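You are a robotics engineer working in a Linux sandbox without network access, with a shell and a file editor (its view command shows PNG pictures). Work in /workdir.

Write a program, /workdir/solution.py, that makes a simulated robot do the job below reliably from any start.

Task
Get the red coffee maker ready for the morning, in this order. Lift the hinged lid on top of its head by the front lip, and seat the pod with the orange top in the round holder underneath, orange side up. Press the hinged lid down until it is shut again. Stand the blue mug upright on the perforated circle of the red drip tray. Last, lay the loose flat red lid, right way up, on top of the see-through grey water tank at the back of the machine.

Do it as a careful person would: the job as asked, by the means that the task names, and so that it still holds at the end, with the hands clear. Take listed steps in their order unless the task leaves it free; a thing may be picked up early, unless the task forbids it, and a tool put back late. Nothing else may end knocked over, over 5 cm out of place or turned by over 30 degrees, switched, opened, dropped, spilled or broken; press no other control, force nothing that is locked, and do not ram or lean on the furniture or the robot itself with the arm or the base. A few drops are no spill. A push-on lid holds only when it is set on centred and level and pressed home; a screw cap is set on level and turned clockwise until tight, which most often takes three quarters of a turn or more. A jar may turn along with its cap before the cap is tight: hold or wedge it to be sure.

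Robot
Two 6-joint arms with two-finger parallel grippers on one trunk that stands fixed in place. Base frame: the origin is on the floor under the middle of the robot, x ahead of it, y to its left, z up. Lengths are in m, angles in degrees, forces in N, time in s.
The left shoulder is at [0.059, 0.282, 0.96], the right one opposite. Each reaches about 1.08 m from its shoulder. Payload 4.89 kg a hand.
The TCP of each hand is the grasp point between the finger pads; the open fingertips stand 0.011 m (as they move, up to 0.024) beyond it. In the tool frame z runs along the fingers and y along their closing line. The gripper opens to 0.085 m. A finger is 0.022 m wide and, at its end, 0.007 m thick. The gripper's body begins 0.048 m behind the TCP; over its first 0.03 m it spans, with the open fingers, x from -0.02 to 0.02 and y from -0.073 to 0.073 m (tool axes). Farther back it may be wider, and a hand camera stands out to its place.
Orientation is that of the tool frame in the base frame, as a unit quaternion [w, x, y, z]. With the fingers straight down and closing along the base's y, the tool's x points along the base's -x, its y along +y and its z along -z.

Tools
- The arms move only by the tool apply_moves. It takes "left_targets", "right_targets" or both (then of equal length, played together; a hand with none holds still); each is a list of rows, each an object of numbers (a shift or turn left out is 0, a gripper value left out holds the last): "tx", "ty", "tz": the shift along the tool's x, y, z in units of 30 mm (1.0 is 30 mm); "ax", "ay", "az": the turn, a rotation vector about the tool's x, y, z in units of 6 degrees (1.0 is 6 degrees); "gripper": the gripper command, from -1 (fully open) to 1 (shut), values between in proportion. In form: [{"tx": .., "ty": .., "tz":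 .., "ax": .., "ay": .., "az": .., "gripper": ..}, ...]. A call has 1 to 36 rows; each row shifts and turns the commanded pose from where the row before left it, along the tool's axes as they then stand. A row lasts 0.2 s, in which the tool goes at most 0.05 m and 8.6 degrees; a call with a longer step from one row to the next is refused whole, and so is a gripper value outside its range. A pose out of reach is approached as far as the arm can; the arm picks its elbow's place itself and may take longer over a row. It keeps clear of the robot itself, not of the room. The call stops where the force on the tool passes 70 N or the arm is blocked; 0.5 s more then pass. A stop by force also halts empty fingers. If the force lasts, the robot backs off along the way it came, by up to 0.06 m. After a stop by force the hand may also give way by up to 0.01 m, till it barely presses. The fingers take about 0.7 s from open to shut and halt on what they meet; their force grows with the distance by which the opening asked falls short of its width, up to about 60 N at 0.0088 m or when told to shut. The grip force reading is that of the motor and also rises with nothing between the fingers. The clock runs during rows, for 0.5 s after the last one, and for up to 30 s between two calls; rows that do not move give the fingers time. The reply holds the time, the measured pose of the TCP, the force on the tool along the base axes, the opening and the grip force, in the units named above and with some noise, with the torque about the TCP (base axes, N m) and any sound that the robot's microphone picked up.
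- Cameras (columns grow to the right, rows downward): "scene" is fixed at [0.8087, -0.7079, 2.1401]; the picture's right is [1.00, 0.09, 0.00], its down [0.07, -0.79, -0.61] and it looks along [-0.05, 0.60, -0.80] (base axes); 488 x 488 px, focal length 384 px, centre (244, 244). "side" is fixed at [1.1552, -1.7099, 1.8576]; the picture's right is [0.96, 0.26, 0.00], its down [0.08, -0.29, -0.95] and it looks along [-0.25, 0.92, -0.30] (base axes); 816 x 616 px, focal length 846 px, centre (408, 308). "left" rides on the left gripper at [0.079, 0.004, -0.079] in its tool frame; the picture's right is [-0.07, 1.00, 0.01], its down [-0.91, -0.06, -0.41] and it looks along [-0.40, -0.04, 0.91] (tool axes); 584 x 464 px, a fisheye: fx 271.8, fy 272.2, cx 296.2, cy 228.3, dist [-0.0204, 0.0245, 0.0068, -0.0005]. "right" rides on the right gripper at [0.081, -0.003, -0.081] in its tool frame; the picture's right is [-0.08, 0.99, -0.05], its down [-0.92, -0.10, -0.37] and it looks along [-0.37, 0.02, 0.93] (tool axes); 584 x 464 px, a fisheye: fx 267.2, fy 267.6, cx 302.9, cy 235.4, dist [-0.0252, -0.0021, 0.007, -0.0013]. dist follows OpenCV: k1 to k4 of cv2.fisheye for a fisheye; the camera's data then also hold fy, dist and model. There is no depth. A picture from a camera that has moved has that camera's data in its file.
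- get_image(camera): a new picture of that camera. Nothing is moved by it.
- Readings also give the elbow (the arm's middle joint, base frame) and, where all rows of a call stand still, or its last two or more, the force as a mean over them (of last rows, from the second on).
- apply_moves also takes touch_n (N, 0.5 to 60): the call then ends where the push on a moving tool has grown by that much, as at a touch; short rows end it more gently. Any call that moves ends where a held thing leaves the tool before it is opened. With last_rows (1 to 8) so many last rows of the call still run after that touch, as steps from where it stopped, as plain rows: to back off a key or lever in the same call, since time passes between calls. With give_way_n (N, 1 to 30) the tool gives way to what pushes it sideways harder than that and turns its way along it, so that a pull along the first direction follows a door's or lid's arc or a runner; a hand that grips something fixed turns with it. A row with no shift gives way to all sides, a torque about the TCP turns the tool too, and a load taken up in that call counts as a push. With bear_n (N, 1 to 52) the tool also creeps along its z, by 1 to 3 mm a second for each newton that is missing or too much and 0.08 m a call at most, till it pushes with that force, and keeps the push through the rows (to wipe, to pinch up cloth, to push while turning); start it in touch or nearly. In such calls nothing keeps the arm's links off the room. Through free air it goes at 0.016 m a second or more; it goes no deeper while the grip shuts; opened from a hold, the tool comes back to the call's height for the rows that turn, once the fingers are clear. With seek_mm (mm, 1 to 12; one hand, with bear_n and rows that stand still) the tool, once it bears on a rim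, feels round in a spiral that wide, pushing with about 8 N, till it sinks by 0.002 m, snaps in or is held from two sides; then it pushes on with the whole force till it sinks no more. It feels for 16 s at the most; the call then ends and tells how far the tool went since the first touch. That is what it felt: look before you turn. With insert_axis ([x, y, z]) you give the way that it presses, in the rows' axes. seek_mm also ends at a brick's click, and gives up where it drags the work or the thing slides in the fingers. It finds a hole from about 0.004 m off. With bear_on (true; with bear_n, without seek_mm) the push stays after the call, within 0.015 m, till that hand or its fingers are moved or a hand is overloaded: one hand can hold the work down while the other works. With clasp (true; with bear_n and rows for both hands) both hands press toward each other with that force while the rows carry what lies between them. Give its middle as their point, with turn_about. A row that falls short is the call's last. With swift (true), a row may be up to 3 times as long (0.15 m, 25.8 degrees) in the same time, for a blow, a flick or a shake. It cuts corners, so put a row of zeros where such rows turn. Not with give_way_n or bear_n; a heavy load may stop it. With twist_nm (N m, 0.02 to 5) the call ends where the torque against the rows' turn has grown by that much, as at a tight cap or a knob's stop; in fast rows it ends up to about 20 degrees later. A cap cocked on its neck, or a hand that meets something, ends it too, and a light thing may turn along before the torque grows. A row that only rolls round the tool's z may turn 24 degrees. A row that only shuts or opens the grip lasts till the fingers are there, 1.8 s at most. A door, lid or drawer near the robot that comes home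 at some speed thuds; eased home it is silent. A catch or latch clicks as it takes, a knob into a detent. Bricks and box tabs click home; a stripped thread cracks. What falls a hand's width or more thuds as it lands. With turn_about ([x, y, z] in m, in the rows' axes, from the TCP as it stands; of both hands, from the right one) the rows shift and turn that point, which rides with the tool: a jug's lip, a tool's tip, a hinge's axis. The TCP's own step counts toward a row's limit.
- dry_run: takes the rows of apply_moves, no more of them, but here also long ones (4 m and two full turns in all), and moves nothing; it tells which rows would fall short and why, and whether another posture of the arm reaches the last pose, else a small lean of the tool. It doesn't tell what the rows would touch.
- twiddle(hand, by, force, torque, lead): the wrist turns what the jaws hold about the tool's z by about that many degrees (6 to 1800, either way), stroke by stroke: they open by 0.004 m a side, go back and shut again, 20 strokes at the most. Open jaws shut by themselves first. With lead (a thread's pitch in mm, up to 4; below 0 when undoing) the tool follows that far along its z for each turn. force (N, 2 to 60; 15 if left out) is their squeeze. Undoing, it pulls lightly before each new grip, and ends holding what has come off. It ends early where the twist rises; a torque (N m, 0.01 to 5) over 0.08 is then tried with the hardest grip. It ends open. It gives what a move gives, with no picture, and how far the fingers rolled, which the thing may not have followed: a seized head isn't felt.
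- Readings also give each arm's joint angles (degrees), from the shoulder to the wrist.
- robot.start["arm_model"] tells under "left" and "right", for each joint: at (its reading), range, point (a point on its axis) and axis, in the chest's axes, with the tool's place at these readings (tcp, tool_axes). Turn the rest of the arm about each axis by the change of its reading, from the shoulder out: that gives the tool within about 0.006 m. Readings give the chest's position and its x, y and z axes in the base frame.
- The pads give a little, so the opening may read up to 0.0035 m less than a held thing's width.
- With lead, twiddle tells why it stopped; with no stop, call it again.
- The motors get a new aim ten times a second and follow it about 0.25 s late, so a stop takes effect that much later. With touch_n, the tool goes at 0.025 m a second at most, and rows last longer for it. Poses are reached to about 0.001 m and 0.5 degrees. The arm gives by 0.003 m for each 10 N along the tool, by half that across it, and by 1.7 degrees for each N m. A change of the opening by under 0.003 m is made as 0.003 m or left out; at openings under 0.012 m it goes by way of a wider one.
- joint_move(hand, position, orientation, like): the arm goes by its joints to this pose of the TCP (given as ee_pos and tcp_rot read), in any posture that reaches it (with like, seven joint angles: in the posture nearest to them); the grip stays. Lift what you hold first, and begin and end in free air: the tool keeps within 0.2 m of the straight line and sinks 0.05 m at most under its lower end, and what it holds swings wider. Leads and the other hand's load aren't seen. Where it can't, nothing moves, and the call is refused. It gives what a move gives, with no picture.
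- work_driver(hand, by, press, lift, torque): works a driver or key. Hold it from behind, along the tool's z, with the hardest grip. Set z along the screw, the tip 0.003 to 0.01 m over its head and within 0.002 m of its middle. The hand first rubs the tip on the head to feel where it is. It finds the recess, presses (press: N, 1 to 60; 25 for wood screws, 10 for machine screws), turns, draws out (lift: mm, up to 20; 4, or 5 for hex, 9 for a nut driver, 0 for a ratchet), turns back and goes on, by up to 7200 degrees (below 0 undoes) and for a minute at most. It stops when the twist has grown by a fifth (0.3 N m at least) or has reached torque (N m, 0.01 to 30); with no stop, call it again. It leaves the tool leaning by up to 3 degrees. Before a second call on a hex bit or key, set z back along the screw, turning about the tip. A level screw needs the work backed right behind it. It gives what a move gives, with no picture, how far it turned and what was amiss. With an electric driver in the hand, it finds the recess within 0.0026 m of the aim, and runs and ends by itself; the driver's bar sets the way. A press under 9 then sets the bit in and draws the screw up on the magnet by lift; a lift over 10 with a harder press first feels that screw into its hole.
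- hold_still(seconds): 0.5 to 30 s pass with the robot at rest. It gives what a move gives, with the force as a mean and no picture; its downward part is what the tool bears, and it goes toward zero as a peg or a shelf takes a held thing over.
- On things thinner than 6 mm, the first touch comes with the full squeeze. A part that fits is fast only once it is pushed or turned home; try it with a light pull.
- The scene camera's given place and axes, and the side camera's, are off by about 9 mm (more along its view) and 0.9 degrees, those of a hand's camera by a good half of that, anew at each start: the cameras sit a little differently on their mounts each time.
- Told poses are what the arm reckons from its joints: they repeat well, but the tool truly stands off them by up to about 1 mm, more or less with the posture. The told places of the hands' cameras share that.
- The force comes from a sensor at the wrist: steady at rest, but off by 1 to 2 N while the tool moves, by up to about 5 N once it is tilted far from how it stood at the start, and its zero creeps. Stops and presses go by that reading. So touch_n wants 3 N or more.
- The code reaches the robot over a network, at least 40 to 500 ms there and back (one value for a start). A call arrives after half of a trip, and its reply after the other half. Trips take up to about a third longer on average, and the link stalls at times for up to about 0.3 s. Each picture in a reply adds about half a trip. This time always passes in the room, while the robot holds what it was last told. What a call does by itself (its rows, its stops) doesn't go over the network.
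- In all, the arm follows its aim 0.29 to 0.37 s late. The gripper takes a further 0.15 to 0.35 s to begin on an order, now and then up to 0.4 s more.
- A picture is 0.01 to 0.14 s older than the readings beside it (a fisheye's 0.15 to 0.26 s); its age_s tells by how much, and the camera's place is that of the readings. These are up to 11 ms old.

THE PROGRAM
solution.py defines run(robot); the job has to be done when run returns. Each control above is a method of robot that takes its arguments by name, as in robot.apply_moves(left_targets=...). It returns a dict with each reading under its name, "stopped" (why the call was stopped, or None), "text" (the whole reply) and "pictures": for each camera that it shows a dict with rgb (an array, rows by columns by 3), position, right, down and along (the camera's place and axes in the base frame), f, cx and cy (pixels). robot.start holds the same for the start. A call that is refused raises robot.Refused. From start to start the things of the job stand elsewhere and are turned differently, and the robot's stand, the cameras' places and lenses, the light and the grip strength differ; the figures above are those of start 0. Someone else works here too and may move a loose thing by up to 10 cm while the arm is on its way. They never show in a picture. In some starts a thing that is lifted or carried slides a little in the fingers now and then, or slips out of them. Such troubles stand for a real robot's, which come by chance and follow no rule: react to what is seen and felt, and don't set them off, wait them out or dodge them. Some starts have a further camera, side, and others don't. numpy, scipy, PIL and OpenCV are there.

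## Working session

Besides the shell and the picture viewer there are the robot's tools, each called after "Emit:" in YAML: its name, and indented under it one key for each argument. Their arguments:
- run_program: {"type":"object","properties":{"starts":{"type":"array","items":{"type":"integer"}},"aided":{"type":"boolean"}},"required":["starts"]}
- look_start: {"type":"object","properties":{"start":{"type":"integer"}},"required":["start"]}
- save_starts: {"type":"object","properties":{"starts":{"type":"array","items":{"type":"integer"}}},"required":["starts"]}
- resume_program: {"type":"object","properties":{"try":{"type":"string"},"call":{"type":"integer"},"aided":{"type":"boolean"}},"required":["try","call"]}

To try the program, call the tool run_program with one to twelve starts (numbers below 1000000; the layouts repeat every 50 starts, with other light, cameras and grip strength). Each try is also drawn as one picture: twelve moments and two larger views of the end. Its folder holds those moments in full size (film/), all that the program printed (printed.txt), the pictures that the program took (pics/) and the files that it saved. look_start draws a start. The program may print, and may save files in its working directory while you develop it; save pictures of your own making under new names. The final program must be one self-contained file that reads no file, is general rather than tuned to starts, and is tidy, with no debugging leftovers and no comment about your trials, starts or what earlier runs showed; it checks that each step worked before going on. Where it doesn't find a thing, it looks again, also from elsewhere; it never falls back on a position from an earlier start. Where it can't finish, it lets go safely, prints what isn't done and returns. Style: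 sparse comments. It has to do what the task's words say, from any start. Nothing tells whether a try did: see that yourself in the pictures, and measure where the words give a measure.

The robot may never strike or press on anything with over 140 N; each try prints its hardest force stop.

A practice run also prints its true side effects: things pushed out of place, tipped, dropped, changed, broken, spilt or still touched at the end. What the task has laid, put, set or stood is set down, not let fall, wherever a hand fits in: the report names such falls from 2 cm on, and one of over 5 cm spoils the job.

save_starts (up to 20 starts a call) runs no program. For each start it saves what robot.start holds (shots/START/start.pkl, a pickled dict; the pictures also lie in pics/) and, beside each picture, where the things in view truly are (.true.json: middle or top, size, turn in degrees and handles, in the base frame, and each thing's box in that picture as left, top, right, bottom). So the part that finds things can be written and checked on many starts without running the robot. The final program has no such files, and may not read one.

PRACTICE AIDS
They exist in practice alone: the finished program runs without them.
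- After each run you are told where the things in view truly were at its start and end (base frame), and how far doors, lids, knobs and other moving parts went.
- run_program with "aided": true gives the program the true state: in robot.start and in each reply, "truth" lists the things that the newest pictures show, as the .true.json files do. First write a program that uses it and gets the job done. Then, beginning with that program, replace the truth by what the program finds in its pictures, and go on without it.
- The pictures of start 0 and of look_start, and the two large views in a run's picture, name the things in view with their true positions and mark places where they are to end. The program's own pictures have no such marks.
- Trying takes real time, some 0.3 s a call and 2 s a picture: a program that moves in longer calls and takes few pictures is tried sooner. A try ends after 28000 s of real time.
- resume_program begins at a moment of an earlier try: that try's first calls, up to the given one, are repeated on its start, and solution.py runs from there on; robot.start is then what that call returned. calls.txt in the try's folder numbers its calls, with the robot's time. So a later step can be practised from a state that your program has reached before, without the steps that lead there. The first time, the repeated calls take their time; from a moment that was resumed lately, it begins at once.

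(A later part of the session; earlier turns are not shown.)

```bash
cd /workdir/dev; wc -l parts/*.py x_dbg.py; cat parts/70_carry.py
```

```text
   90 parts/00_head.py
  179 parts/10_kin.py
  108 parts/20_arm.py
  305 parts/30_vision.py
  256 parts/40_things.py
  177 parts/50_find.py
  339 parts/60_job.py
  297 parts/70_carry.py
   76 x_dbg.py
 1827 total
    # ------------------------------------------------------------ carrying

    def carry_path(self, plan, thing, held, start, end):
        """Stretches of the held thing's poses from start to end, low over the counter for as long as may be."""
        arm, hand, balls = plan.arm, hand_balls(plan.grasp.width, tips=False), thing.balls()
        space, roomier = self.space(without=thing), self.space(without=thing, top=-0.03)

        def coordinates(T):
            return np.concatenate([T[:3, 3] * 100, np.degrees(rotvec(T[:3, :3] @ end[:3, :3].T))])

        def poses(line):
            T = np.tile(np.eye(4), (len(line), 1, 1))
            T[:, :3, 3] = line[:, :3] / 100
            T[:, :3, :3] = Rotation.from_rotvec(line[:, 3:], degrees=True).as_matrix() @ end[:3, :3]
            return T

        def clearance(line):
            T = poses(line)
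            centres = balls[:, :3] @ T[:, :3, :3].transpose(0, 2, 1) + T[:, None, :3, 3]
            return np.minimum(arm.rate(T @ inverse(held), space, hand)[0], (roomier.distance(centres) - balls[:, 3]).min(1))

        first, last = coordinates(start), coordinates(end)
        if (clearance(np.array([first, last])) < (-0.02, -0.004)).any():
            return []
        stops = [first, last]
        if abs(last[2] - first[2]) > 10:
            bottom, top = sorted(stops, key=lambda stop: stop[2])
            outward = unit((arm.kin.base - top[:3] / 100) * (1, 1, 0))
            for distance in (0, 11, 14, 17, 22):
                high = top + np.concatenate([outward * distance, np.zeros(3)])
                low = np.concatenate([high[:2], bottom[2:3], high[3:]])
                if clearance(line_between(low, high)).min() > 0.024:
                    stops[1:1] = (low, high) if top is last else (high, low)
                    break
        lower = np.min(stops, 0) - (15, 15, 0, 0, 0, 25)
        upper = np.max(stops, 0) + (15, 15, 18, 0, 0, 25)
        stretches = []
        for a, b in zip(stops, stops[1:]):
            corners = find_path(clearance, a, b, lower, upper, 0.022)
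            if corners is None:
                return []
            line = np.vstack([line_between(c, d)[1:] for c, d in zip(corners, corners[1:])])
            stretches += np.array_split(poses(line), len(line) // 8 + 1)
        return stretches

    def plans(self, thing, source, goals):
        """The ways to take the thing and set it down at one of the goals, best first."""
        space, grasps, goals, plans = self.space(without=thing), thing.grasps(), np.array(goals), []
        lift, rise = self.lift_at(thing, source), self.lift_at(thing, goals[0])

        def rate(arm, poses, width, height):
            stages = np.stack([poses, poses @ pose((0, 0, -HOVER)), pose(UP * height) @ poses], 1)
            usable = np.flatnonzero((arm.kin.slack(arm.kin.solve(stages)) > 4).reshape(-1, 3).all(1))
            hand = np.vstack([hand_balls(width, tips=False), hand_balls(width + WIDER, tips=False)[5:]])
            clear, q = arm.rate(stages[usable], space, hand)
            clear, q = clear.reshape(-1, 3).min(1), q.reshape(-1, 3, 6)
            cost = 5 * shortfall(clear, 0.02) + 5 * shortfall(arm.kin.slack(q).min(1), 18)
            good = (clear > 0.002) & (np.ptp(q, axis=1).max(1) < 50)
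            return usable[good], cost[good], q[good, 0]

        for arm in self.arms.values():
            for width in sorted({grasp.width for grasp in grasps}):
                alike = [grasp for grasp in grasps if grasp.width == width]
                tools = np.array([grasp.T for grasp in alike])
                picks, pick_cost, pick_q = rate(arm, source @ tools, width, lift)
                for end, cost, q in zip(*rate(arm, (goals[None] @ tools[picks, None]).reshape(-1, 4, 4), width, rise)):
                    i, goal = divmod(end, len(goals))
                    grasp, swing = alike[picks[i]], np.abs(q - pick_q[i]).max()
                    if swing < 170:
                        plans.append(Plan(grasp.cost + pick_cost[i] + cost + swing / 90, arm, grasp, goals[goal]))
        return sorted(plans, key=lambda plan: plan.cost)

    def plan_transfer(self, thing, source, goals):
        plans = self.plans(thing, source, goals)
        for plan in plans[:3] + plans[3::max(len(plans) // 12, 1)][:6]:
            if self.carry_path(plan, thing, inverse(plan.grasp.T), self.over(thing, source), self.over(thing, plan.goal)):
                return plan
        return None

    def free_spots(self, thing, spots):
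        """Those of the poses on the counter where the thing has room."""
        space, balls = self.space(without=thing), thing.balls()
        outline = np.vstack([ball[:3] * (1, 1, 0) + CIRCLE[::3] * ball[3] + UP * 0.025 for ball in balls])
        return [spot for spot in spots if self.machine.on_counter(apply(spot, outline), 0.04)
                and space.distance(apply(spot, outline)).min() > 0.024]

    def plan_stopover(self, thing, goals, limit):
        """The way to a free spot on the counter from which the thing gets to its goal at under that cost."""
        m = self.machine
        places = apply(m.along_counter, np.array(list(product((-0.2, -0.12, -0.04), (-0.3, -0.4, -0.5), (0,)))) * m.scale)
        spots = self.free_spots(thing, [pose(place, turn(UP, yaw)) for place in places for yaw in thing.stopover_yaws])
        ranked = []
        for spot in spots:
            onward = [plan for plan in self.plans(thing, spot, goals)[:1] if plan.cost < limit]
            alike = [spot @ pose(R=turn(UP, yaw)) for yaw in thing.symmetry]
            there = onward and self.plans(thing, thing.T, alike)[:1]
            if there:
                ranked.append((2 * onward[0].cost + there[0].cost, alike))
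        for _, alike in sorted(ranked, key=lambda entry: entry[0])[:8]:
            plan = self.plan_transfer(thing, thing.T, alike)
            if plan and self.plan_transfer(thing, plan.goal, goals):
                return plan
        return None

    def cover_for(self, thing):
        """What may hide the thing, or can't be told from it by its colour."""
        m = self.machine
        if thing is self.mug and np.linalg.norm(thing.T[:3, 3] - self.tray.circle()) < 0.08:
            return m.parts()[1:3]
        return m.parts() + m.bulk() + self.tray.parts() if thing.colour == "red" else []

    def still_there(self, arm, thing, within):
        """The thing's pose in a new picture, or None if it is not where it was."""
        view = self.picture(arm.side)
        if not thing.shows_well(view):
            return thing.T
        fit = fit_standing(thing, thing.T, [view], self.cover_for(thing), (22, 15, 10, 6, 4, 3), resize=False)
        self.note("hover", fit, apart(fit.T, thing.T))
        return fit.T if fit.share > 0.6 * thing.least_share and apart(fit.T, thing.T)[0] < within else None

    def pick(self, plan, thing):
        arm, grasp = plan.arm, plan.grasp
        self.park(arm.other)
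        arm.travel(backed(thing.T @ grasp.T, HOVER), self.space(), gap=grasp.width + WIDER)
        hover, seen = arm.tcp, self.still_there(arm, thing, 0.012)
        if seen is None:
            raise Trouble(f"the {thing.name} is no longer where it was")
        thing.T = seen if thing is self.tank_lid else pose(seen[:3, 3], thing.T[:3, :3])
        self.note("pick", thing)
        arm.follow([backed(thing.T @ grasp.T, 0.045), thing.T @ grasp.T], 0.025, touch_n=5)
        self.note("down", arm.force, apart(arm.tcp, thing.T @ grasp.T))
        if apart(arm.tcp, thing.T @ grasp.T)[0] > 0.005 or self.still_there(arm, thing, 0.007) is None:
            arm.follow([hover], 0.08)
            raise Trouble(f"the fingers did not get round the {thing.name}")
        thing.held = inverse(arm.tcp) @ thing.T
        arm.grip(grasp.width - thing.squeeze)
        self.note("gripped", arm.gap, arm.read("gripper_force"), arm.force)
        self.check_hold(plan, thing)
        thing.first_hold = thing.held
        arm.follow([shifted(arm.tcp, UP * self.lift_at(thing, thing.T))], 0.06)
        self.check_hold(plan, thing)

    def raised(self, T):
        return T[2, 3] > self.machine.counter + 0.02

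    def lift_at(self, thing, T):
        return thing.rise if self.raised(T) else LIFT

    def over(self, thing, T):
        return shifted(T, UP * self.lift_at(thing, T))

    def check_hold(self, plan, thing):
        """Measures how the thing sits in the fingers; gives the picture."""
        arm = plan.arm
        thing.T = arm.tcp @ thing.held
        view = self.picture(arm.side)
        pinch = pose(apply(arm.tcp, UP * (tip_reach(plan.grasp.width) - 0.01)), turn(UP, heading(arm.tcp[:, 1]) - 90))
        fit = fit_pose(thing, thing.T, [view], self.cover_for(thing), pinch, thing.play)
        self.note("hold", fit, fit.values * np.repeat([1000, 1], 3), arm.gap, arm, (thing, fit.T))
        seen = fit.share > 0.6 * thing.least_share and thing.shows_well(view)
        if arm.gap < 0.001 or (not seen and arm.gap < plan.grasp.width - thing.squeeze + 0.001):
            self.release(plan, thing)
            raise Trouble(f"the {thing.name} is not in the hand")
        if seen:
            thing.T, thing.held = fit.T, inverse(arm.tcp) @ fit.T
        return view

    def carry(self, plan, thing, end, fussy=False):
        """Takes the held thing over end, the last stretch by feel; gives a picture from there.

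        If fussy, it gives up where the thing has slid in the fingers and the counter is nearer than the end.
        """
        arm, view = plan.arm, None
        for _ in range(3):
            stretches = self.carry_path(plan, thing, thing.held, thing.T, self.over(thing, end))
            for i, stretch in enumerate(stretches):
                ahead = 0.02 * sum(map(len, stretches[i:]))
                if fussy and thing.has_slid() and ahead > thing.T[2, 3] - self.machine.counter + 0.1:
                    return None
                path = [arm.tcp, *stretch @ inverse(thing.held)]
                stopped = arm.follow(path, 0.025, 20, touch_n=6) if stretch is stretches[-1] else arm.follow(path, 0.15, 30)
                if stopped:
                    passed = int(np.argmin([apart(T, arm.tcp)[0] for T in path]))
                    arm.follow([path[max(passed - 1, 0)]], 0.04)
                view = self.check_hold(plan, thing)
                if stopped:
                    self.note("carry stopped", stopped)
                    break
            else:
                return view if stretches else None
        return None

    def lower(self, arm, thing, goal, offsets=()):
        """Lowers the thing until it bears; where it bears too early, tries the offsets beside the goal."""
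        def above(height):
            return goal @ pose((*offset, height)) @ inverse(thing.held)

        drop = thing.drop * self.raised(goal)
        for offset in ((0, 0), *offsets):
            height = max(thing.T[2, 3] - goal[2, 3], drop + 0.005) + 0.003 * any(offset)
            arm.follow([shifted(arm.tcp, UP * 0.003 * any(offset)), above(height)], 0.03)
            if not arm.follow([above(drop + 0.009)], 0.02, touch_n=5):
                arm.follow([above(drop - 0.004)], 0.005, touch_n=3.5)
            thing.T = arm.tcp @ thing.held
            self.note("lowered", self.reply["stopped"], arm.force, (thing.T[:3, 3] - goal[:3, 3]) * 1000, thing)
            if thing.T[2, 3] - goal[2, 3] < 2 * drop + 0.0045 or arm.gap < 0.001:
                return

    def put_down(self, plan, thing):
        """Lowers the held thing to the nearest free spot on the counter."""
        below = pose((*thing.T[:2, 3], self.machine.counter), turn(UP, heading(thing.T[:, 0])))
        spots = [below] + [shifted(below, way * far) for far in (0.03, 0.06, 0.1, 0.15, 0.21, 0.28) for way in CIRCLE[::4]]
        for spot in self.free_spots(thing, spots):
            tool = spot @ inverse(thing.held)
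            clear, _ = plan.arm.rate([tool, backed(tool, HOVER)], self.space(without=thing),
                                     hand_balls(plan.grasp.width + WIDER, tips=False))
            if clear.min() > 0.005 and self.carry(plan, thing, spot):
                self.lower(plan.arm, thing, spot)
                return
        plan.arm.follow([shifted(plan.arm.tcp, UP * (self.machine.counter - thing.T[2, 3]))], 0.025, touch_n=5)
        thing.T = plan.arm.tcp @ thing.held

    def release(self, plan, thing):
        thing.held = None
        plan.arm.grip(plan.grasp.width + 0.7 * WIDER)
        plan.arm.follow([backed(plan.arm.tcp, HOVER)], 0.06)

    def transfer(self, thing, goal_now, fussy):
        """Takes the thing to goal_now(view), or to a stopover if no good grasp leads there."""
        goal = goal_now()
        goals = [goal @ pose(R=turn(UP, yaw)) for yaw in thing.yaws]
        plan = direct = self.plan_transfer(thing, thing.T, goals)
        if direct is None or direct.cost > 5.5:
            plan = self.plan_stopover(thing, goals, direct.cost - 2 if direct else np.inf) or direct
        if plan is None:
            raise Trouble(f"no grasp takes the {thing.name} to its place")
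        self.note("plan", thing.name, plan.cost, plan.arm.side, plan is not direct, 180 - lean_of(plan.grasp.T), plan.grasp.width)
        self.plan = plan
        self.pick(plan, thing)
        view = self.carry(plan, thing, plan.goal, fussy)
        if view is None:
            self.note("PUT DOWN")
            self.put_down(plan, thing)
        elif plan is direct:
            self.lower(plan.arm, thing, goal_now(view) @ inverse(goal) @ plan.goal, thing.offsets)
        else:
            self.lower(plan.arm, thing, plan.goal)
        self.release(plan, thing)

    def pod_goal(self, view=None):
        if view is not None:
            self.recheck_machine([view], placed(self.pod.T, self.pod.parts(None)))
        return pose(self.machine.at(Machine.HOLDER), self.machine.T[:3, :3])

    def mug_goal(self, view=None):
        return pose(self.tray.circle(), self.machine.T[:3, :3])

    def tank_goal(self, view=None):
        return pose(self.machine.at(Machine.TANK_TOP - UP * TankLid.SKIRT), self.machine.T[:3, :3])

    def inspect(self, thing, goal):
        """Measures the thing at its goal; tells whether it is there at all."""
        arm, target = self.plan.arm, goal[:3, 3] + UP * thing.seen_at
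        views = [self.picture(arm.side)]
        views += filter(None, (self.look_from_base(target, elevation, 0.24, swing, [arm]) for swing, elevation in thing.sights))
        thing.T = pose(goal[:3, 3], turn(UP, heading(thing.T[:, 0])))
        fit = fit_pose(thing, thing.T, views, self.cover_for(thing), pose(target), (0.01, 0.01, 0.005, 6, 6, 6))
        self.note("inspect", fit, (fit.T[:3, 3] - goal[:3, 3]) * 1000, (thing, fit.T))
        thing.T = fit.T
        return fit.share > 0.6 * thing.least_share

    def bring(self, thing, goal_now):
        at_goal, why = False, f"the {thing.name} does not sit right"
        for attempt in range(10):
            try:
                if not at_goal:
                    self.locate(thing)
                self.transfer(thing, goal_now, fussy=attempt < 7)
            except Trouble as trouble:
                why = str(trouble)
                self.note("TROUBLE", why)
            goal = goal_now()
            at_goal = thing.T is not None and apart(thing.T, goal)[0] < 0.08 and self.inspect(thing, goal)
            if at_goal and thing.sits_at(goal):
                return
        raise Trouble(why)

    def work(self):
        self.survey()
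        self.open_lid()
        self.bring(self.pod, self.pod_goal)
        self.shut_lid()
        self.recheck_tray()
        self.bring(self.mug, self.mug_goal)
        self.bring(self.tank_lid, self.tank_goal)
        for arm in self.arms.values():
            self.park(arm)
```

```bash
cd /workdir/dev; cat parts/00_head.py parts/10_kin.py parts/20_arm.py
```

```text
"""Readies the pod coffee maker: pod in, lid shut, mug on the tray, lid on the tank."""
from collections import namedtuple
from itertools import product

import cv2
import numpy as np
from scipy import ndimage
from scipy.optimize import minimize
from scipy.spatial.transform import Rotation

UP = np.array([0.0, 0.0, 1.0])
SIDES = ("left", "right")
FULL_GAP = 0.085
REST = np.array([-10.0, -25.0, 75.0, 50.0, 90.0, 0.0])
HOVER, LIFT, WIDER = 0.06, 0.019, 0.022
Grasp = namedtuple("Grasp", "T width cost")
Plan = namedtuple("Plan", "cost arm grasp goal")


class Trouble(Exception):
    """A step did not work out."""


# ---------------------------------------------------------------- geometry

def unit(v):
    v = np.asarray(v, float)
    return v / np.maximum(np.linalg.norm(v, axis=-1, keepdims=True), 1e-12)


def wrap(degrees):
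    return (degrees + 180.0) % 360.0 - 180.0


def turn(axis, degrees):
    return cv2.Rodrigues(unit(axis) * np.radians(degrees))[0]


def rotvec(R):
    return Rotation.from_matrix(R).as_rotvec()


def heading(v):
    return np.degrees(np.arctan2(v[1], v[0]))


def level(degrees):
    return np.array([np.cos(np.radians(degrees)), np.sin(np.radians(degrees)), 0.0])


def pose(p=(0, 0, 0), R=None):
    T = np.eye(4)
    T[:3, 3] = p
    if R is not None:
        T[:3, :3] = R
    return T


def inverse(T):
    return pose(-T[:3, :3].T @ T[:3, 3], T[:3, :3].T)


def apply(T, points):
    return np.asarray(points, float) @ T[:3, :3].T + T[:3, 3]


def shifted(T, by):
    return pose(T[:3, 3] + by, T[:3, :3])


def apart(A, B):
    """Distance and angle between two poses."""
    return (np.linalg.norm(A[:3, 3] - B[:3, 3]),
            np.degrees(np.linalg.norm(rotvec(A[:3, :3].T @ B[:3, :3]))))


def between(A, B, t):
    R = A[:3, :3] @ cv2.Rodrigues(rotvec(A[:3, :3].T @ B[:3, :3]) * t)[0]
    return pose(A[:3, 3] + t * (B[:3, 3] - A[:3, 3]), R)


def lean_of(T):
    return np.degrees(np.arccos(np.clip(T[2, 2], -1, 1)))


def tool_axes(azimuth, tilt, roll=0.0):
    """Fingers tilted from straight down toward azimuth; roll 0 has the camera below, 180 on top."""
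    down = np.diag([-1.0, 1.0, -1.0])
    return turn(UP, azimuth) @ turn((0, 1, 0), -tilt) @ down @ turn(UP, roll)


# ---------------------------------------------------------------- arm model and free space

class Kinematics:
    """One arm; the left is worked out as the mirror image of the right."""

    def __init__(self, side, start):
        model = start["arm_model"][side]
        point = np.array(model["point"])
        across = np.array(model["axis"][1])
        flat = point - np.outer(point @ across, across)
        self.base = np.array(start["chest position"]) + point[0]
        self.mirror = np.array([1.0, -1.0 if side == "left" else 1.0, 1.0])
        self.upper = np.linalg.norm(flat[3] - flat[1])
        self.fore = np.linalg.norm(flat[4] - flat[3])
        self.wrist = abs((point[6] - point[5]) @ model["axis"][5])
        self.offset = abs((point[5] - point[0]) @ across)
        self.tool = abs((model["tcp"] - point[5]) @ model["axis"][6])
        self.low, self.high = np.delete(np.array(model["range"]), 2, 0).T + [[4.0], [-4.0]]
        self.low[2] = self.low[4] = 14.0  # away from the stretched elbow and the wrist's singularity
        self.high[4] = 144.0  # beyond this the hand meets its own wrist

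    def chain(self, q):
        q = np.radians(np.atleast_2d(q))[:, :, None]
        out = np.hstack([np.cos(q[:, 0]), np.sin(q[:, 0]), 0 * q[:, 0]])
        across = np.cross(UP, out)

        def pointing(angle):
            return out * np.sin(angle) + UP * np.cos(angle)

        elbow = self.upper * pointing(q[:, 1])
        wrist = elbow + self.fore * pointing(q[:, 1] + q[:, 2])
        link = pointing(q[:, 1] + q[:, 2] - q[:, 3] + np.pi / 2)
        hub = wrist + self.offset * across + self.wrist * link
        z = np.cross(across, link) * np.sin(q[:, 4]) + across * np.cos(q[:, 4])
        x = -link * np.cos(q[:, 5]) - np.cross(z, link) * np.sin(q[:, 5])
        m = self.mirror
        T = np.tile(np.eye(4), (len(q), 1, 1))
        T[:, :3] = np.stack([x * m, np.cross(z * m, x * m), z * m, (hub + self.tool * z) * m + self.base], -1)
        return T, across * m, link * m, elbow * m + self.base, wrist * m + self.base, hub * m + self.base

    def forward(self, q):
        return self.chain(q)[0]

    def solve(self, poses):
        """Joint angles in the start's posture, NaN where a pose is out of reach."""
        T = np.asarray(poses).reshape(-1, 4, 4)
        x, z = T[:, :3, 0] * self.mirror, T[:, :3, 2] * self.mirror
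        hub = (T[:, :3, 3] - self.base) * self.mirror - self.tool * z
        with np.errstate(invalid="ignore", divide="ignore"):
            q0 = np.arctan2(hub[:, 1], hub[:, 0]) - np.arcsin(self.offset / np.hypot(hub[:, 0], hub[:, 1]))
            out = np.stack([np.cos(q0), np.sin(q0), 0 * q0], 1)
            across = np.cross(UP, out)
            q4 = np.arccos((z * across).sum(1))
            link = unit(np.cross(z, across))
            wrist = hub - self.wrist * link
            r, h = (wrist * out).sum(1), wrist[:, 2]
            q2 = np.arccos((r * r + h * h - self.upper ** 2 - self.fore ** 2) / (2 * self.upper * self.fore))
            q1 = np.arctan2(r, h) - np.arctan2(self.fore * np.sin(q2), self.upper + self.fore * np.cos(q2))
            q3 = q1 + q2 + np.pi / 2 - np.arctan2((link * out).sum(1), link[:, 2])
            q5 = np.arctan2(-(x * np.cross(z, link)).sum(1), -(x * link).sum(1))
            q = np.degrees(np.stack([q0, q1, q2, q3, q4, q5], 1))
            q[:, 3] = (q[:, 3] - self.low[3]) % 360.0 + self.low[3]
            q[~((q >= self.low) & (q <= self.high)).all(1)] = np.nan
        return q

    def slack(self, q):
        """Degrees to the nearest joint limit."""
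        return np.minimum(q - self.low, self.high - q).min(-1)

    def balls(self, q, extra):
        """Balls that cover the arm (upper arm and forearm first) and those given in the tool frame."""
        T, across, link, elbow, wrist, hub = self.chain(q)
        z = T[:, :3, 2]
        parts = [(self.base + (elbow - self.base) * t + 0.138 * across, 0.066) for t in (0.3, 0.55, 0.8, 1.0)]
        parts += [(elbow + 0.03 * across, 0.068)]
        parts += [(elbow + (wrist - elbow) * t, 0.048) for t in (0.2, 0.36, 0.52, 0.68, 0.84)]
        parts += [(wrist + t * across, 0.052) for t in (-0.015, 0.06, self.offset)]
        parts += [(hub - t * link, 0.052) for t in (0.125, 0.05)]
        parts += [(hub + t * z, r) for t, r in ((-0.025, 0.052), (0.02, 0.048), (0.06, 0.046), (0.1, 0.044))]
        centres = np.concatenate([np.stack([c for c, _ in parts], 1),
                                  extra[:, :3] @ T[:, :3, :3].transpose(0, 2, 1) + T[:, None, :3, 3]], 1)
        return centres, np.concatenate([[r for _, r in parts], extra[:, 3]])


ARM_BALLS, WRIST_BALLS = 10, 19


def tip_reach(gap):
    """How far the fingertips stand beyond the TCP."""
    return np.sqrt(0.0572 ** 2 - (gap / 2 - 0.0052) ** 2) - 0.0327


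def hand_balls(gap, tips=True):
    """Gripper and camera as balls (x, y, z, radius) in the tool frame."""
    half, tip = gap / 2, tip_reach(gap)
    balls = [(0, 0, -0.11, 0.041), (0, 0.018, -0.08, 0.03), (0, -0.018, -0.08, 0.03),
             (0.086, 0, -0.094, 0.029), (0.055, 0, -0.11, 0.018)]
    for s in (-1, 1):
        balls += [(0, s * (0.039 + 0.4 * half), -0.06, 0.02), (0, s * (half + 0.021), tip - 0.053, 0.014)]
        balls += [(x, s * (half + 0.0077), tip - 0.047, 0.01) for x in (-0.012, 0.012)]
        if tips:
            balls += [(0, s * (half + 0.004), tip - behind, 0.012) for behind in (0.01, 0.027)]
    return np.array(balls)


class Space:
    """Boxes, with rounded upright edges, to keep clear of."""

    def __init__(self):
        self.boxes, self.extra = [], 0.0

    def add(self, T, low, high, radius=0.0, scale=1.0):
        low, high, radius = np.array(low) * scale - self.extra, np.array(high) * scale + self.extra, radius * scale
        self.boxes.append((inverse(T @ pose((low + high) / 2)), (high - low) / 2 - (radius, radius, 0), radius))

    def distance(self, points):
        def outside(a, b):
            return np.hypot(np.maximum(a, 0), np.maximum(b, 0)) + np.minimum(np.maximum(a, b), 0)

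        flat = points.reshape(-1, 3)
        best = np.full(len(flat), 9.0)
        for into, half, radius in self.boxes:
            x, y, z = (np.abs(apply(into, flat)) - half).T
            best = np.minimum(best, outside(outside(x, y) - radius, z))
        return best.reshape(points.shape[:-1])


def line_between(a, b, step=2.0):
    n = max(1, int(np.ceil(np.abs((b - a) * (1, 1, 0.8, 0.45, 0.4, 0.25)).max() / step)))
    return a + np.linspace(0, 1, n + 1)[:, None] * (b - a)


def find_path(clearance, start, goal, low, high, margin=0.03):
    """Corners of a path in six coordinates: straight if that is free, else by two random trees."""
    ends = np.minimum(clearance(np.array([start, goal])) - 0.003, margin)

    def free_part(a, b):
        line = line_between(a, b, 1.2)
        need = np.minimum(ends[0] + 0.001 * np.abs(line - start).max(1), ends[1] + 0.001 * np.abs(line - goal).max(1))
        blocked = np.flatnonzero(clearance(line) < np.minimum(need, margin))
        return (line[max(blocked[0] - 2, 0)], False) if len(blocked) else (b, True)

    def grow(tree, target):
        near = int(np.argmin([np.abs(q - target).sum() for q, _ in tree]))
        reached, whole = free_part(tree[near][0], target)
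        tree.append((reached, near))
        return reached, whole

    def branch(tree):
        nodes, i = [], len(tree) - 1
        while i is not None:
            nodes.append(tree[i][0])
            i = tree[i][1]
        return nodes

    if free_part(start, goal)[1]:
        return [start, goal]
    rng = np.random.default_rng(1)
    trees = [(start, None)], [(goal, None)]
    for i in range(500):
        sample = start + rng.random() * (goal - start) + rng.normal(size=6) * (high - low) * min(0.06 + 0.002 * i, 0.25)
        reached, _ = grow(trees[i % 2], np.clip(sample, low, high))
        if grow(trees[1 - i % 2], reached)[1]:
            break
    else:
        return None
    path = branch(trees[0])[::-1] + branch(trees[1])[1:]
    for _ in range(50):
        if len(path) < 3:
            break
        i, j = np.sort(rng.choice(len(path) - 1, 2, replace=False))
        a, b = (path[n] + rng.random() * (path[n + 1] - path[n]) for n in (i, j))
        if free_part(path[i], path[j + 1])[1]:
            path = path[:i + 1] + path[j + 1:]
        elif free_part(a, b)[1]:
            path = path[:i + 1] + [a, b] + path[j + 1:]
    return path


# ---------------------------------------------------------------- moving an arm

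class Arm:
    def __init__(self, side, job):
        self.side, self.job = side, job
        self.kin = Kinematics(side, job.robot.start)
        self.eye = inverse(self.tcp) @ told_pose(job.robot.start["pictures"][side])

    def read(self, name):
        return np.array(self.job.reply[f"{self.side}_{name}"], float)

    @property
    def tcp(self):
        return pose(self.read("ee_pos"), Rotation.from_quat(np.roll(self.read("tcp_rot"), -1)).as_matrix())

    @property
    def joints(self):
        return np.delete(self.read("joint angles"), 2)

    @property
    def gap(self):
        return float(self.read("finger_gap"))

    @property
    def force(self):
        return self.read("ft_force")

    @property
    def other(self):
        return self.job.arms[SIDES[self.side == "left"]]

    def clearance(self, q, space, hand=None, alone=False):
        """Least distance to the room, to the arm's own links and to the other arm."""
        centres, radii = self.kin.balls(q, hand_balls(self.gap) if hand is None else hand)

        def gaps(a, ra, b, rb):
            return (np.linalg.norm(a[:, :, None] - b[:, None], axis=-1) - ra[:, None] - rb).min((1, 2))

        best = (space.distance(centres) - radii).min(1)
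        own = gaps(centres[:, WRIST_BALLS:], radii[WRIST_BALLS:], centres[:, :ARM_BALLS], radii[:ARM_BALLS])
        folded = gaps(centres[:, ARM_BALLS:], radii[ARM_BALLS:], centres[:, :4], radii[:4])
        best = np.minimum(best, np.minimum(own, folded) - 0.005)
        if not alone:
            theirs = self.other.kin.balls(self.other.joints, hand_balls(FULL_GAP))
            best = np.minimum(best, gaps(centres, radii, *theirs) - 0.03)
        return best

    def rate(self, poses, space, hand=None):
        """Clearance and joint angles at each pose, the other arm left aside; -1 where out of reach."""
        q = self.kin.solve(poses)
        clear = np.full(len(q), -1.0)
        good = np.flatnonzero(~np.isnan(q[:, 0]))
        for part in np.array_split(good, len(good) // 500 + 1):
            if len(part):
                clear[part] = self.clearance(q[part], space, hand, alone=True)
        return clear, q

    def send(self, rows, **options):
        for i in range(0, len(rows), 36):
            reply = self.job.call("apply_moves", **{f"{self.side}_targets": rows[i:i + 36]}, **options)
            if reply["stopped"]:
                return reply["stopped"]
            if "out of reach" in reply["text"]:
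                return "out of reach"
        return None

    def follow(self, poses, speed=0.2, spin=38.0, gap=None, **options):
        """Goes along the poses with a soft start and end; gives the reason if it was stopped."""
        poses = [self.tcp] + list(poses)
        costs = [max(d / speed, a / spin, 1e-6) / 0.2 for d, a in map(apart, poses, poses[1:])]
        marks = np.concatenate([[0], np.cumsum(costs)])
        if marks[-1] < 0.5:
            steps = np.ones(1)
        else:
            steps = np.concatenate([[0.5], np.ones(int(np.ceil(marks[-1])) - 1), [0.5]])
        rows, last = [], poses[0]
        for mark in np.cumsum(steps) / steps.sum() * marks[-1]:
            i = int(np.clip(np.searchsorted(marks, mark) - 1, 0, len(costs) - 1))
            now = between(poses[i], poses[i + 1], (mark - marks[i]) / costs[i])
            change = inverse(last) @ now
            values = np.concatenate([change[:3, 3] / 0.03, np.degrees(rotvec(change[:3, :3])) / 6])
            rows.append(dict(zip(("tx", "ty", "tz", "ax", "ay", "az"), map(float, values))))
            last = now
        if gap is not None:
            rows[0]["gripper"] = self.grip_value(gap)
        return self.send(rows + [{}, {}], **options)

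    @staticmethod
    def grip_value(gap):
        return float(np.clip(1 - 2 * gap / FULL_GAP, -1, 1))

    def grip(self, gap):
        self.send([{"gripper": self.grip_value(gap)}, {}, {}])

    def travel(self, goal, space, speed=0.22, gap=None):
        """Goes through free space to a pose or to joint angles."""
        q = goal if np.ndim(goal) == 1 else self.kin.solve(goal)[0]
        if np.isnan(q[0]):
            raise Trouble(f"a pose is out of the {self.side} arm's reach")
        path = find_path(lambda line: self.clearance(line, space), self.joints, q, self.kin.low, self.kin.high)
        if path is None:
            raise Trouble(f"the {self.side} arm has no free way")
        poses = list(self.kin.forward(np.vstack([line_between(a, b)[1:] for a, b in zip(path, path[1:])])))
        stopped = self.follow(poses, speed, gap=gap)
        if stopped and (np.array(apart(self.tcp, poses[-1])) > (0.005, 2.0)).any():
            raise Trouble(f"the {self.side} arm was stopped on its way: {stopped}")
```

```bash
cd /workdir/dev; cat parts/30_vision.py
```

```text
# ---------------------------------------------------------------- pictures and outlines

def told_pose(picture):
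    axes = np.array([picture["right"], picture["down"], picture["along"]]).T
    return pose(picture["position"], Rotation.from_matrix(axes).as_matrix())


class View:
    """A picture with its camera's model; mount is the shared correction of that camera's told pose."""

    def __init__(self, name, picture, mount, tcp=None, gap=None, arms=()):
        self.name, self.mount, self.tcp, self.gap, self.arms = name, mount, tcp, gap, arms
        self.rgb = np.asarray(picture["rgb"], np.float32)
        self.told = told_pose(picture)
        self.pivot = np.zeros(3) if tcp is None else apply(inverse(self.told) @ tcp, (0.005, 0, -0.008))
        self.focal = np.array([picture["f"], picture.get("fy", picture["f"])])
        self.centre = np.array([picture["cx"], picture["cy"]]) - 0.5
        self.dist = np.array(picture["dist"]) if picture.get("model") == "fisheye" else None
        self.size = np.array(self.rgb.shape[1::-1])
        self.rgb = self.rgb * self.white_balance()
        self.masks = {}

    def white_balance(self):
        pixels = self.rgb[::3, ::3].reshape(-1, 3)
        pale = pixels[(pixels.min(1) > 0.62 * pixels.max(1)) & (pixels.max(1) > 40) & (pixels.max(1) < 250)]
        if len(pale) < 200:
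            return np.ones(3, np.float32)
        white = np.median(pale[pale.sum(1) >= np.percentile(pale.sum(1), 60)], 0)
        return (white.mean() / white * np.clip(190 / white.mean(), 0.7, 2.0)).astype(np.float32)

    def camera(self, mount=None):
        mount = self.mount if mount is None else mount
        return self.told @ pose(self.pivot + mount[:3], cv2.Rodrigues(np.radians(mount[3:]))[0]) @ pose(-self.pivot)

    def bend(self, angle):
        return angle * np.polyval([*self.dist[::-1], 1.0], angle * angle)

    def project(self, points, mount=None):
        c = apply(inverse(self.camera(mount)), points)
        if self.dist is None:
            scale = 1 / np.maximum(c[..., 2], 1e-3)
        else:
            r = np.hypot(c[..., 0], c[..., 1]) + 1e-12
            scale = self.bend(np.minimum(np.arctan2(r, c[..., 2]), 1.5)) / r
        return c[..., :2] * scale[..., None] * self.focal + self.centre

    def rays(self, pixels):
        xy = (np.asarray(pixels, float) - self.centre) / self.focal
        if self.dist is not None:
            r = np.linalg.norm(xy, axis=-1, keepdims=True) + 1e-12
            angles = np.linspace(0, 1.45, 300)
            xy = xy / r * np.tan(np.interp(r, self.bend(angles), angles))
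        return unit(np.concatenate([xy, np.ones_like(xy[..., :1])], -1)) @ self.camera()[:3, :3].T

    def on_plane(self, pixels, height):
        eye, rays = self.camera()[:3, 3], self.rays(pixels)
        return eye + rays * ((height - eye[2]) / np.minimum(rays[..., 2:], -1e-3))

    def inside(self, pixels, border=4):
        ok = ((pixels >= border) & (pixels < self.size - 1 - border)).all(-1)
        if self.dist is not None:
            ok &= np.linalg.norm(pixels - self.centre, axis=-1) < self.size[0] / 2 - 12 - border
        return ok

    def sample(self, image, pixels):
        flat = np.asarray(pixels, np.float32).reshape(-1, pixels.shape[-2], 2)
        values = cv2.remap(image, flat[..., 0], flat[..., 1], cv2.INTER_LINEAR, borderMode=cv2.BORDER_REPLICATE)
        return values.reshape(pixels.shape[:-1] + image.shape[2:])

    def mask(self, colour):
        if colour not in self.masks:
            channels = np.moveaxis(cv2.GaussianBlur(self.rgb, (0, 0), 0.7), 2, 0)
            self.masks[colour] = COLOURS[colour](*channels).astype(np.float32)
        return self.masks[colour]

    def hidden(self, parts=()):
        """Where these parts, the arms or the camera's own fingers are in the way."""
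        if "arms" not in self.masks:
            self.masks["arms"] = self.paint([ball[:3] + ball[3] * BALL for ball in self.arms
                                             if unit(apply(inverse(self.told), ball[:3]))[2] > 0.35])
            self.masks["arms"] |= ~self.inside(np.indices(self.size).T, 0)
        if self.tcp is not None:
            parts = list(parts) + placed(self.tcp, finger_cover(self.gap))
        return cv2.dilate(self.paint(parts) | self.masks["arms"], np.ones((5, 5), np.uint8)).astype(np.float32)

    def hulls(self, parts):
        """For each convex part, the indices of the corners that make its outline."""
        eye = self.camera()[:3, 3]
        out = []
        for part in parts:
            rays = unit(part - eye)
            z = unit(rays.min(0) + rays.max(0))
            x = unit(np.cross(z, (0.3, 0.5, 0.1)))
            flat = rays @ np.array([x, np.cross(z, x)]).T / np.maximum(rays @ z, 0.02)[:, None]
            out.append(cv2.convexHull((flat * 1000).astype(np.float32), returnPoints=False)[:, 0])
        return out

    def paint(self, parts):
        image = np.zeros(self.size[::-1], np.uint8)
        for part, hull in zip(parts, self.hulls(parts)):
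            t = np.linspace(0, 1, 1 if self.dist is None else 5, endpoint=False)[:, None]
            ring = part[hull][:, None] * (1 - t) + part[np.roll(hull, -1)][:, None] * t
            if apply(inverse(self.told), part)[:, 2].mean() > 0:
                pixels = np.clip(self.project(ring.reshape(-1, 3)), -3000, 3000)
                cv2.fillPoly(image, [np.round(pixels * 8).astype(np.int32)], 1, shift=3)
        return image

    def outline(self, parts, spacing=3.0):
        """Points on the parts' joint outline, as (corner, next corner, share), with pixels and outward normals."""
        eye, corners = self.camera()[:3, 3], np.vstack(parts)
        firsts = np.cumsum([0] + [len(part) for part in parts])
        rings = [hull + first for hull, first in zip(self.hulls(parts), firsts)]
        a, b = np.concatenate(rings), np.concatenate([np.roll(ring, -1) for ring in rings])
        owner = np.repeat(np.arange(len(rings)), [len(ring) for ring in rings])
        inward = unit(np.cross(corners[a] - eye, corners[b] - eye))
        lengths = np.linalg.norm(unit(corners[a] - eye) - unit(corners[b] - eye), axis=1) * self.focal[0] + 1e-9
        marks = np.concatenate([[0], np.cumsum(lengths)])
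        at = np.arange(spacing / 2, marks[-1], spacing)
        edge = np.searchsorted(marks, at) - 1
        share = ((at - marks[edge]) / lengths[edge])[:, None]
        points = corners[a[edge]] * (1 - share) + corners[b[edge]] * share
        beyond = unit(points - eye) - inward[edge] * 0.7 / self.focal[0]
        depth = np.minimum.reduceat(beyond @ inward.T, np.searchsorted(owner, np.arange(len(rings))), axis=1)
        pixels = self.project(points)
        along = unit(self.project(points + 1e-4 * unit(corners[b[edge]] - corners[a[edge]])) - pixels)
        normals = np.stack([along[:, 1], -along[:, 0]], 1)
        keep = (depth.max(1) < 0) & self.inside(pixels)
        return a[edge][keep], b[edge][keep], share[keep], pixels[keep], normals[keep]

    def match(self, parts, colour, reach, hidden):
        """Pairs outline points with nearby places where the colour ends."""
        a, b, share, pixels, normals = self.outline(parts, 3.0 if self.tcp is not None else 2.0)
        if len(a):
            free = self.sample(hidden, pixels) < 0.5
            a, b, share, pixels, normals = (v[free] for v in (a, b, share, pixels, normals))
        if not len(a):
            return a, b, share, pixels, normals, 0
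        found, good = (self.glaze_ends if "blue" in colour else self.colour_ends)(colour, pixels, normals, reach)
        good &= self.inside(found) & (self.sample(hidden, found) < 0.5)
        return a[good], b[good], share[good], found[good], normals[good], len(a)

    def colour_ends(self, colour, pixels, normals, reach):
        steps = np.arange(-reach - 1, reach + 1.1, 0.5)
        on = self.sample(self.mask(colour), pixels[:, None] + steps[:, None] * normals[:, None]) > 0.5
        ends = on[:, :-5] & on[:, 2:-3] & ~on[:, 3:-2] & ~on[:, 5:]
        offsets = np.where(ends, steps[2:-3] + 0.25, 1e3)
        offset = offsets[np.arange(len(pixels)), np.abs(offsets).argmin(1)]
        good = offset < 1e2
        rough = pixels + np.where(good, offset, 0)[:, None] * normals
        # The edge lies where the pixel is half the inner colour, half the outer.
        steps = np.arange(-3.5, 3.1, 0.5)
        profile = self.sample(self.rgb, rough[:, None] + steps[:, None] * normals[:, None])
        inner, outer = profile[:, :2].mean(1), profile[:, -2:].mean(1)
        contrast = ((inner - outer) ** 2).sum(1)
        mix = ((profile - outer[:, None]) * (inner - outer)[:, None]).sum(2) / (contrast[:, None] + 1)
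        fine = steps[0] - 0.25 + 0.5 * np.clip(2 * mix - 0.5, 0, 1).sum(1)
        return rough + fine[:, None] * normals, good & (contrast > 25 ** 2) & (np.abs(fine + 0.25) < 2)

    def glaze_ends(self, colour, pixels, normals, reach):
        """Blue glaze pales toward its outline, so its end is taken as the steepest rise in red beside blue."""
        away = normals if colour == "blue" else -normals
        steps = np.arange(-reach - 14, reach + 1.1, 0.5)
        line = pixels[:, None] + steps[:, None] * away[:, None]
        slope = ndimage.gaussian_filter1d(self.sample(self.rgb, line)[..., 0], 1.5, order=1, mode="nearest")
        beside = ndimage.maximum_filter1d(self.sample(self.mask("blue"), line), 25, origin=12) > 0.5
        peaks = beside & (slope == ndimage.maximum_filter1d(slope, 3)) & (np.abs(steps) <= reach)
        best = (peaks * slope / (1 + (steps / reach) ** 2)).argmax(1)
        before, top, after = (slope[np.arange(len(pixels)), best + i] for i in (-1, 0, 1))
        offset = steps[best] + 0.25 * (after - before) / np.maximum(2 * top - before - after, 1e-3)
        return pixels + offset[:, None] * away, peaks.any(1) & (top > 3.5)


COLOURS = {
    "red": lambda r, g, b: (r > 1.36 * g + 6) & (r > 1.12 * b) & (g - b < 0.27 * (r - b)),
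    "orange": lambda r, g, b: ndimage.binary_closing(
        (r > 1.3 * b + 14) & (g - b > 0.24 * (r - b)) & (g - b < 0.78 * (r - b)), np.ones((7, 7))),
    "blue": lambda r, g, b: (b > 1.18 * r + 7) & (b > 1.08 * g + 2),
}
HAND_MOUNT_SPREAD = np.array([0.0002, 0.0002, 0.0004, 0.3, 0.3, 0.15])
FIXED_MOUNT_SPREAD = np.array([0.006, 0.006, 0.013, 0.6, 0.6, 0.6])


class Fit:
    """Fits a shape's numbers to its outline in some views.

    Each term is (view, colour, shape, hidden), where shape maps the numbers to convex parts in the base frame.
    cameras holds the expected mount of each camera whose mount is to be fitted too.
    """

    def __init__(self, terms, guess, spread, reaches=(12, 8, 5, 3, 3), cameras=()):
        guess, n = np.array(guess, float), len(guess)
        views = {view.name: view for view, *_ in terms if view.name in cameras}
        slots = {name: slice(n + 6 * i, n + 6 * i + 6) for i, name in enumerate(views)}
        prior = np.concatenate([guess] + [cameras[name] for name in views])
        spread = np.concatenate([spread] + [HAND_MOUNT_SPREAD if name in SIDES else FIXED_MOUNT_SPREAD for name in views])
        x = (np.concatenate([guess] + [view.mount for view in views.values()]) - prior) / spread

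        def mount_of(view, values):
            return values[slots[view.name]] if view.name in slots else view.mount

        def errors(x):
            values, corners, out = prior + x * spread, {}, []
            for (view, _, shape, _), (a, b, share, found, normals, _) in zip(terms, matches):
                if shape not in corners:
                    corners[shape] = np.vstack(shape(values[:n]))
                points = corners[shape][a] * (1 - share) + corners[shape][b] * share
                out.append(((view.project(points, mount_of(view, values)) - found) * normals).sum(1))
            return np.concatenate(out)

        for reach in reaches:
            values = (prior + x * spread)[:n]
            matches = [view.match(shape(values), colour, reach, hidden) for view, colour, shape, hidden in terms]
            error = errors(x)
            slope = np.stack([(errors(x + 1e-3 * e) - error) / 1e-3 for e in np.eye(len(x))], 1)
            step = np.zeros(len(x))
            for scale in np.array([1.0, 0.6, 0.4, 0.25, 0.25]) * reach:
                weight = 1 / (1 + ((error + slope @ step) / scale) ** 2) ** 2 / max(reach / 2, 1.5) ** 2
                normal = slope.T @ (slope * weight[:, None]) + np.eye(len(x))
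                step = -np.linalg.solve(normal, slope.T @ (weight * error) + x)
            x = x + step
            for name, view in views.items():
                view.mount[:] = (prior + x * spread)[slots[name]]
        self.error = errors(x)
        self.values = (prior + x * spread)[:n]
        self.doubt = (np.sqrt(np.diag(np.linalg.inv(normal))) * spread)[:n]
        self.count = int((np.abs(self.error) < 1.5).sum())
        self.share = self.count / max(sum(m[-1] for m in matches), 1)


def placed(T, parts, scale=1.0):
    return [apply(T, part * scale) for part in parts]


def slab(x0, x1, y0, y1, levels, front, back):
    """A rounded rectangle (corner radii at low and high y) at each (height, inset)."""
    points = []
    for z, inset in levels:
        for quarter, (x, y, r) in enumerate(((x1, y1, back), (x0, y1, back), (x0, y0, front), (x1, y0, front))):
            angles = np.radians(90 * quarter + np.linspace(0, 90, 7 if r else 1))
            sx, sy = (1, -1, -1, 1)[quarter], (1, 1, -1, -1)[quarter]
            r = max(r, inset)
            points.append(np.stack([x - sx * r + (r - inset) * np.cos(angles),
                                    y - sy * r + (r - inset) * np.sin(angles), z + 0 * angles], 1))
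    return np.vstack(points)


CIRCLE = np.array([level(a) for a in range(0, 360, 10)])
BALL = np.array([level(a) * np.cos(e) + UP * np.sin(e) for e in np.radians(np.arange(-80, 81, 20))
                 for a in range(0, 360, 24)])


def lathe(*levels):
    return np.vstack([CIRCLE * radius + UP * z for z, radius in levels])


def block(low, high):
    return np.array([(x, y, z) for x in (low[0], high[0]) for y in (low[1], high[1]) for z in (low[2], high[2])])


def finger_cover(gap):
    """What the gripper hides in its own camera, in the tool frame."""
    half, tip = gap / 2, tip_reach(gap)
    finger = [block((-0.011, half, tip - 0.038), (0.011, half + 0.007, tip)),
              block((-0.008, half + 0.007, tip - 0.04), (0.008, half + 0.014, tip - 0.005)),
              np.vstack([block((-0.02, half + 0.003, tip - 0.05), (0.02, half + 0.033, tip - 0.039)),
                         block((-0.02, 0.005, -0.076), (0.02, 0.058 + 0.4 * half, -0.07))])]
    return finger + [part * (1, -1, 1) for part in finger] + [block((-0.03, -0.04, -0.085), (0.03, 0.04, -0.052))]


def pad_edges(gap):
    """Points on the finger pads' edges in the tool frame, the edges' directions, and their lighter sides."""
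    half, tip, side = gap / 2, tip_reach(gap), 0.0104
    root, rubber, back = tip - 0.0371, half + 0.00177, half + 0.007
    edges = (((-side, half, root + 0.002), (-side, half, tip - 0.005), (-1, 0, 0), 12),
             ((-0.007, half, tip), (0.007, half, tip), (0, 0, 1), 8),
             ((side, rubber, root + 0.002), (side, rubber, tip - 0.005), (0, 1, 0), 12),
             ((side, back, root + 0.002), (side, back, tip - 0.012), (0, -1, 0), 10),
             ((side, rubber + 0.001, root), (side, back - 0.001, root), (0, 0, 1), 6),
             ((-0.008, half, root), (0.009, half, root), (0, 0, 1), 10))
    one = np.array([(point, np.subtract(b, a), lighter) for a, b, lighter, n in edges for point in np.linspace(a, b, n)])
    return np.moveaxis(np.vstack([one, one * (1, -1, 1)]), 1, 0)


def mount_from_fingers(view):
    """How a hand's camera truly sits, from where it sees the open fingers."""
    points, *directions = pad_edges(view.gap)
    along, lighter = (unit(view.project(apply(view.tcp, points + 1e-4 * unit(v))) - view.project(apply(view.tcp, points)))
                      for v in directions)
    normals = unit(lighter - along * (lighter * along).sum(1, keepdims=True))
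    points, grey = apply(view.tcp, points), np.log(view.rgb.mean(2) + 12)
    coarse, fine = (np.gradient(cv2.GaussianBlur(grey, (0, 0), blur))[::-1] for blur in (1.5, 1.0))

    def score(slopes, pixels):
        found = np.stack([ndimage.map_coordinates(s, [pixels[..., 1], pixels[..., 0]], order=1) for s in slopes], -1)
        return np.arcsinh((found * normals).sum(-1) / 0.04).mean(-1)

    shifts = np.mgrid[-14:14.1:0.8, -14:14.1:0.8, -26:26.1:2].reshape(3, -1).T
    scores = score(coarse, view.project(points - (shifts / 1000 @ view.told[:3, :3].T)[:, None]))
    units = np.repeat([0.001, 1.0], 3)
    best = minimize(lambda x: 0.02 * x[3:] @ x[3:] - score(fine, view.project(points, x * units)),
                    [*shifts[np.argmax(scores)], 0, 0, 0], method="Powell",
                    options={"xtol": 0.02, "ftol": 1e-5, "direc": 0.2 * np.eye(6)})
    return best.x * units
```

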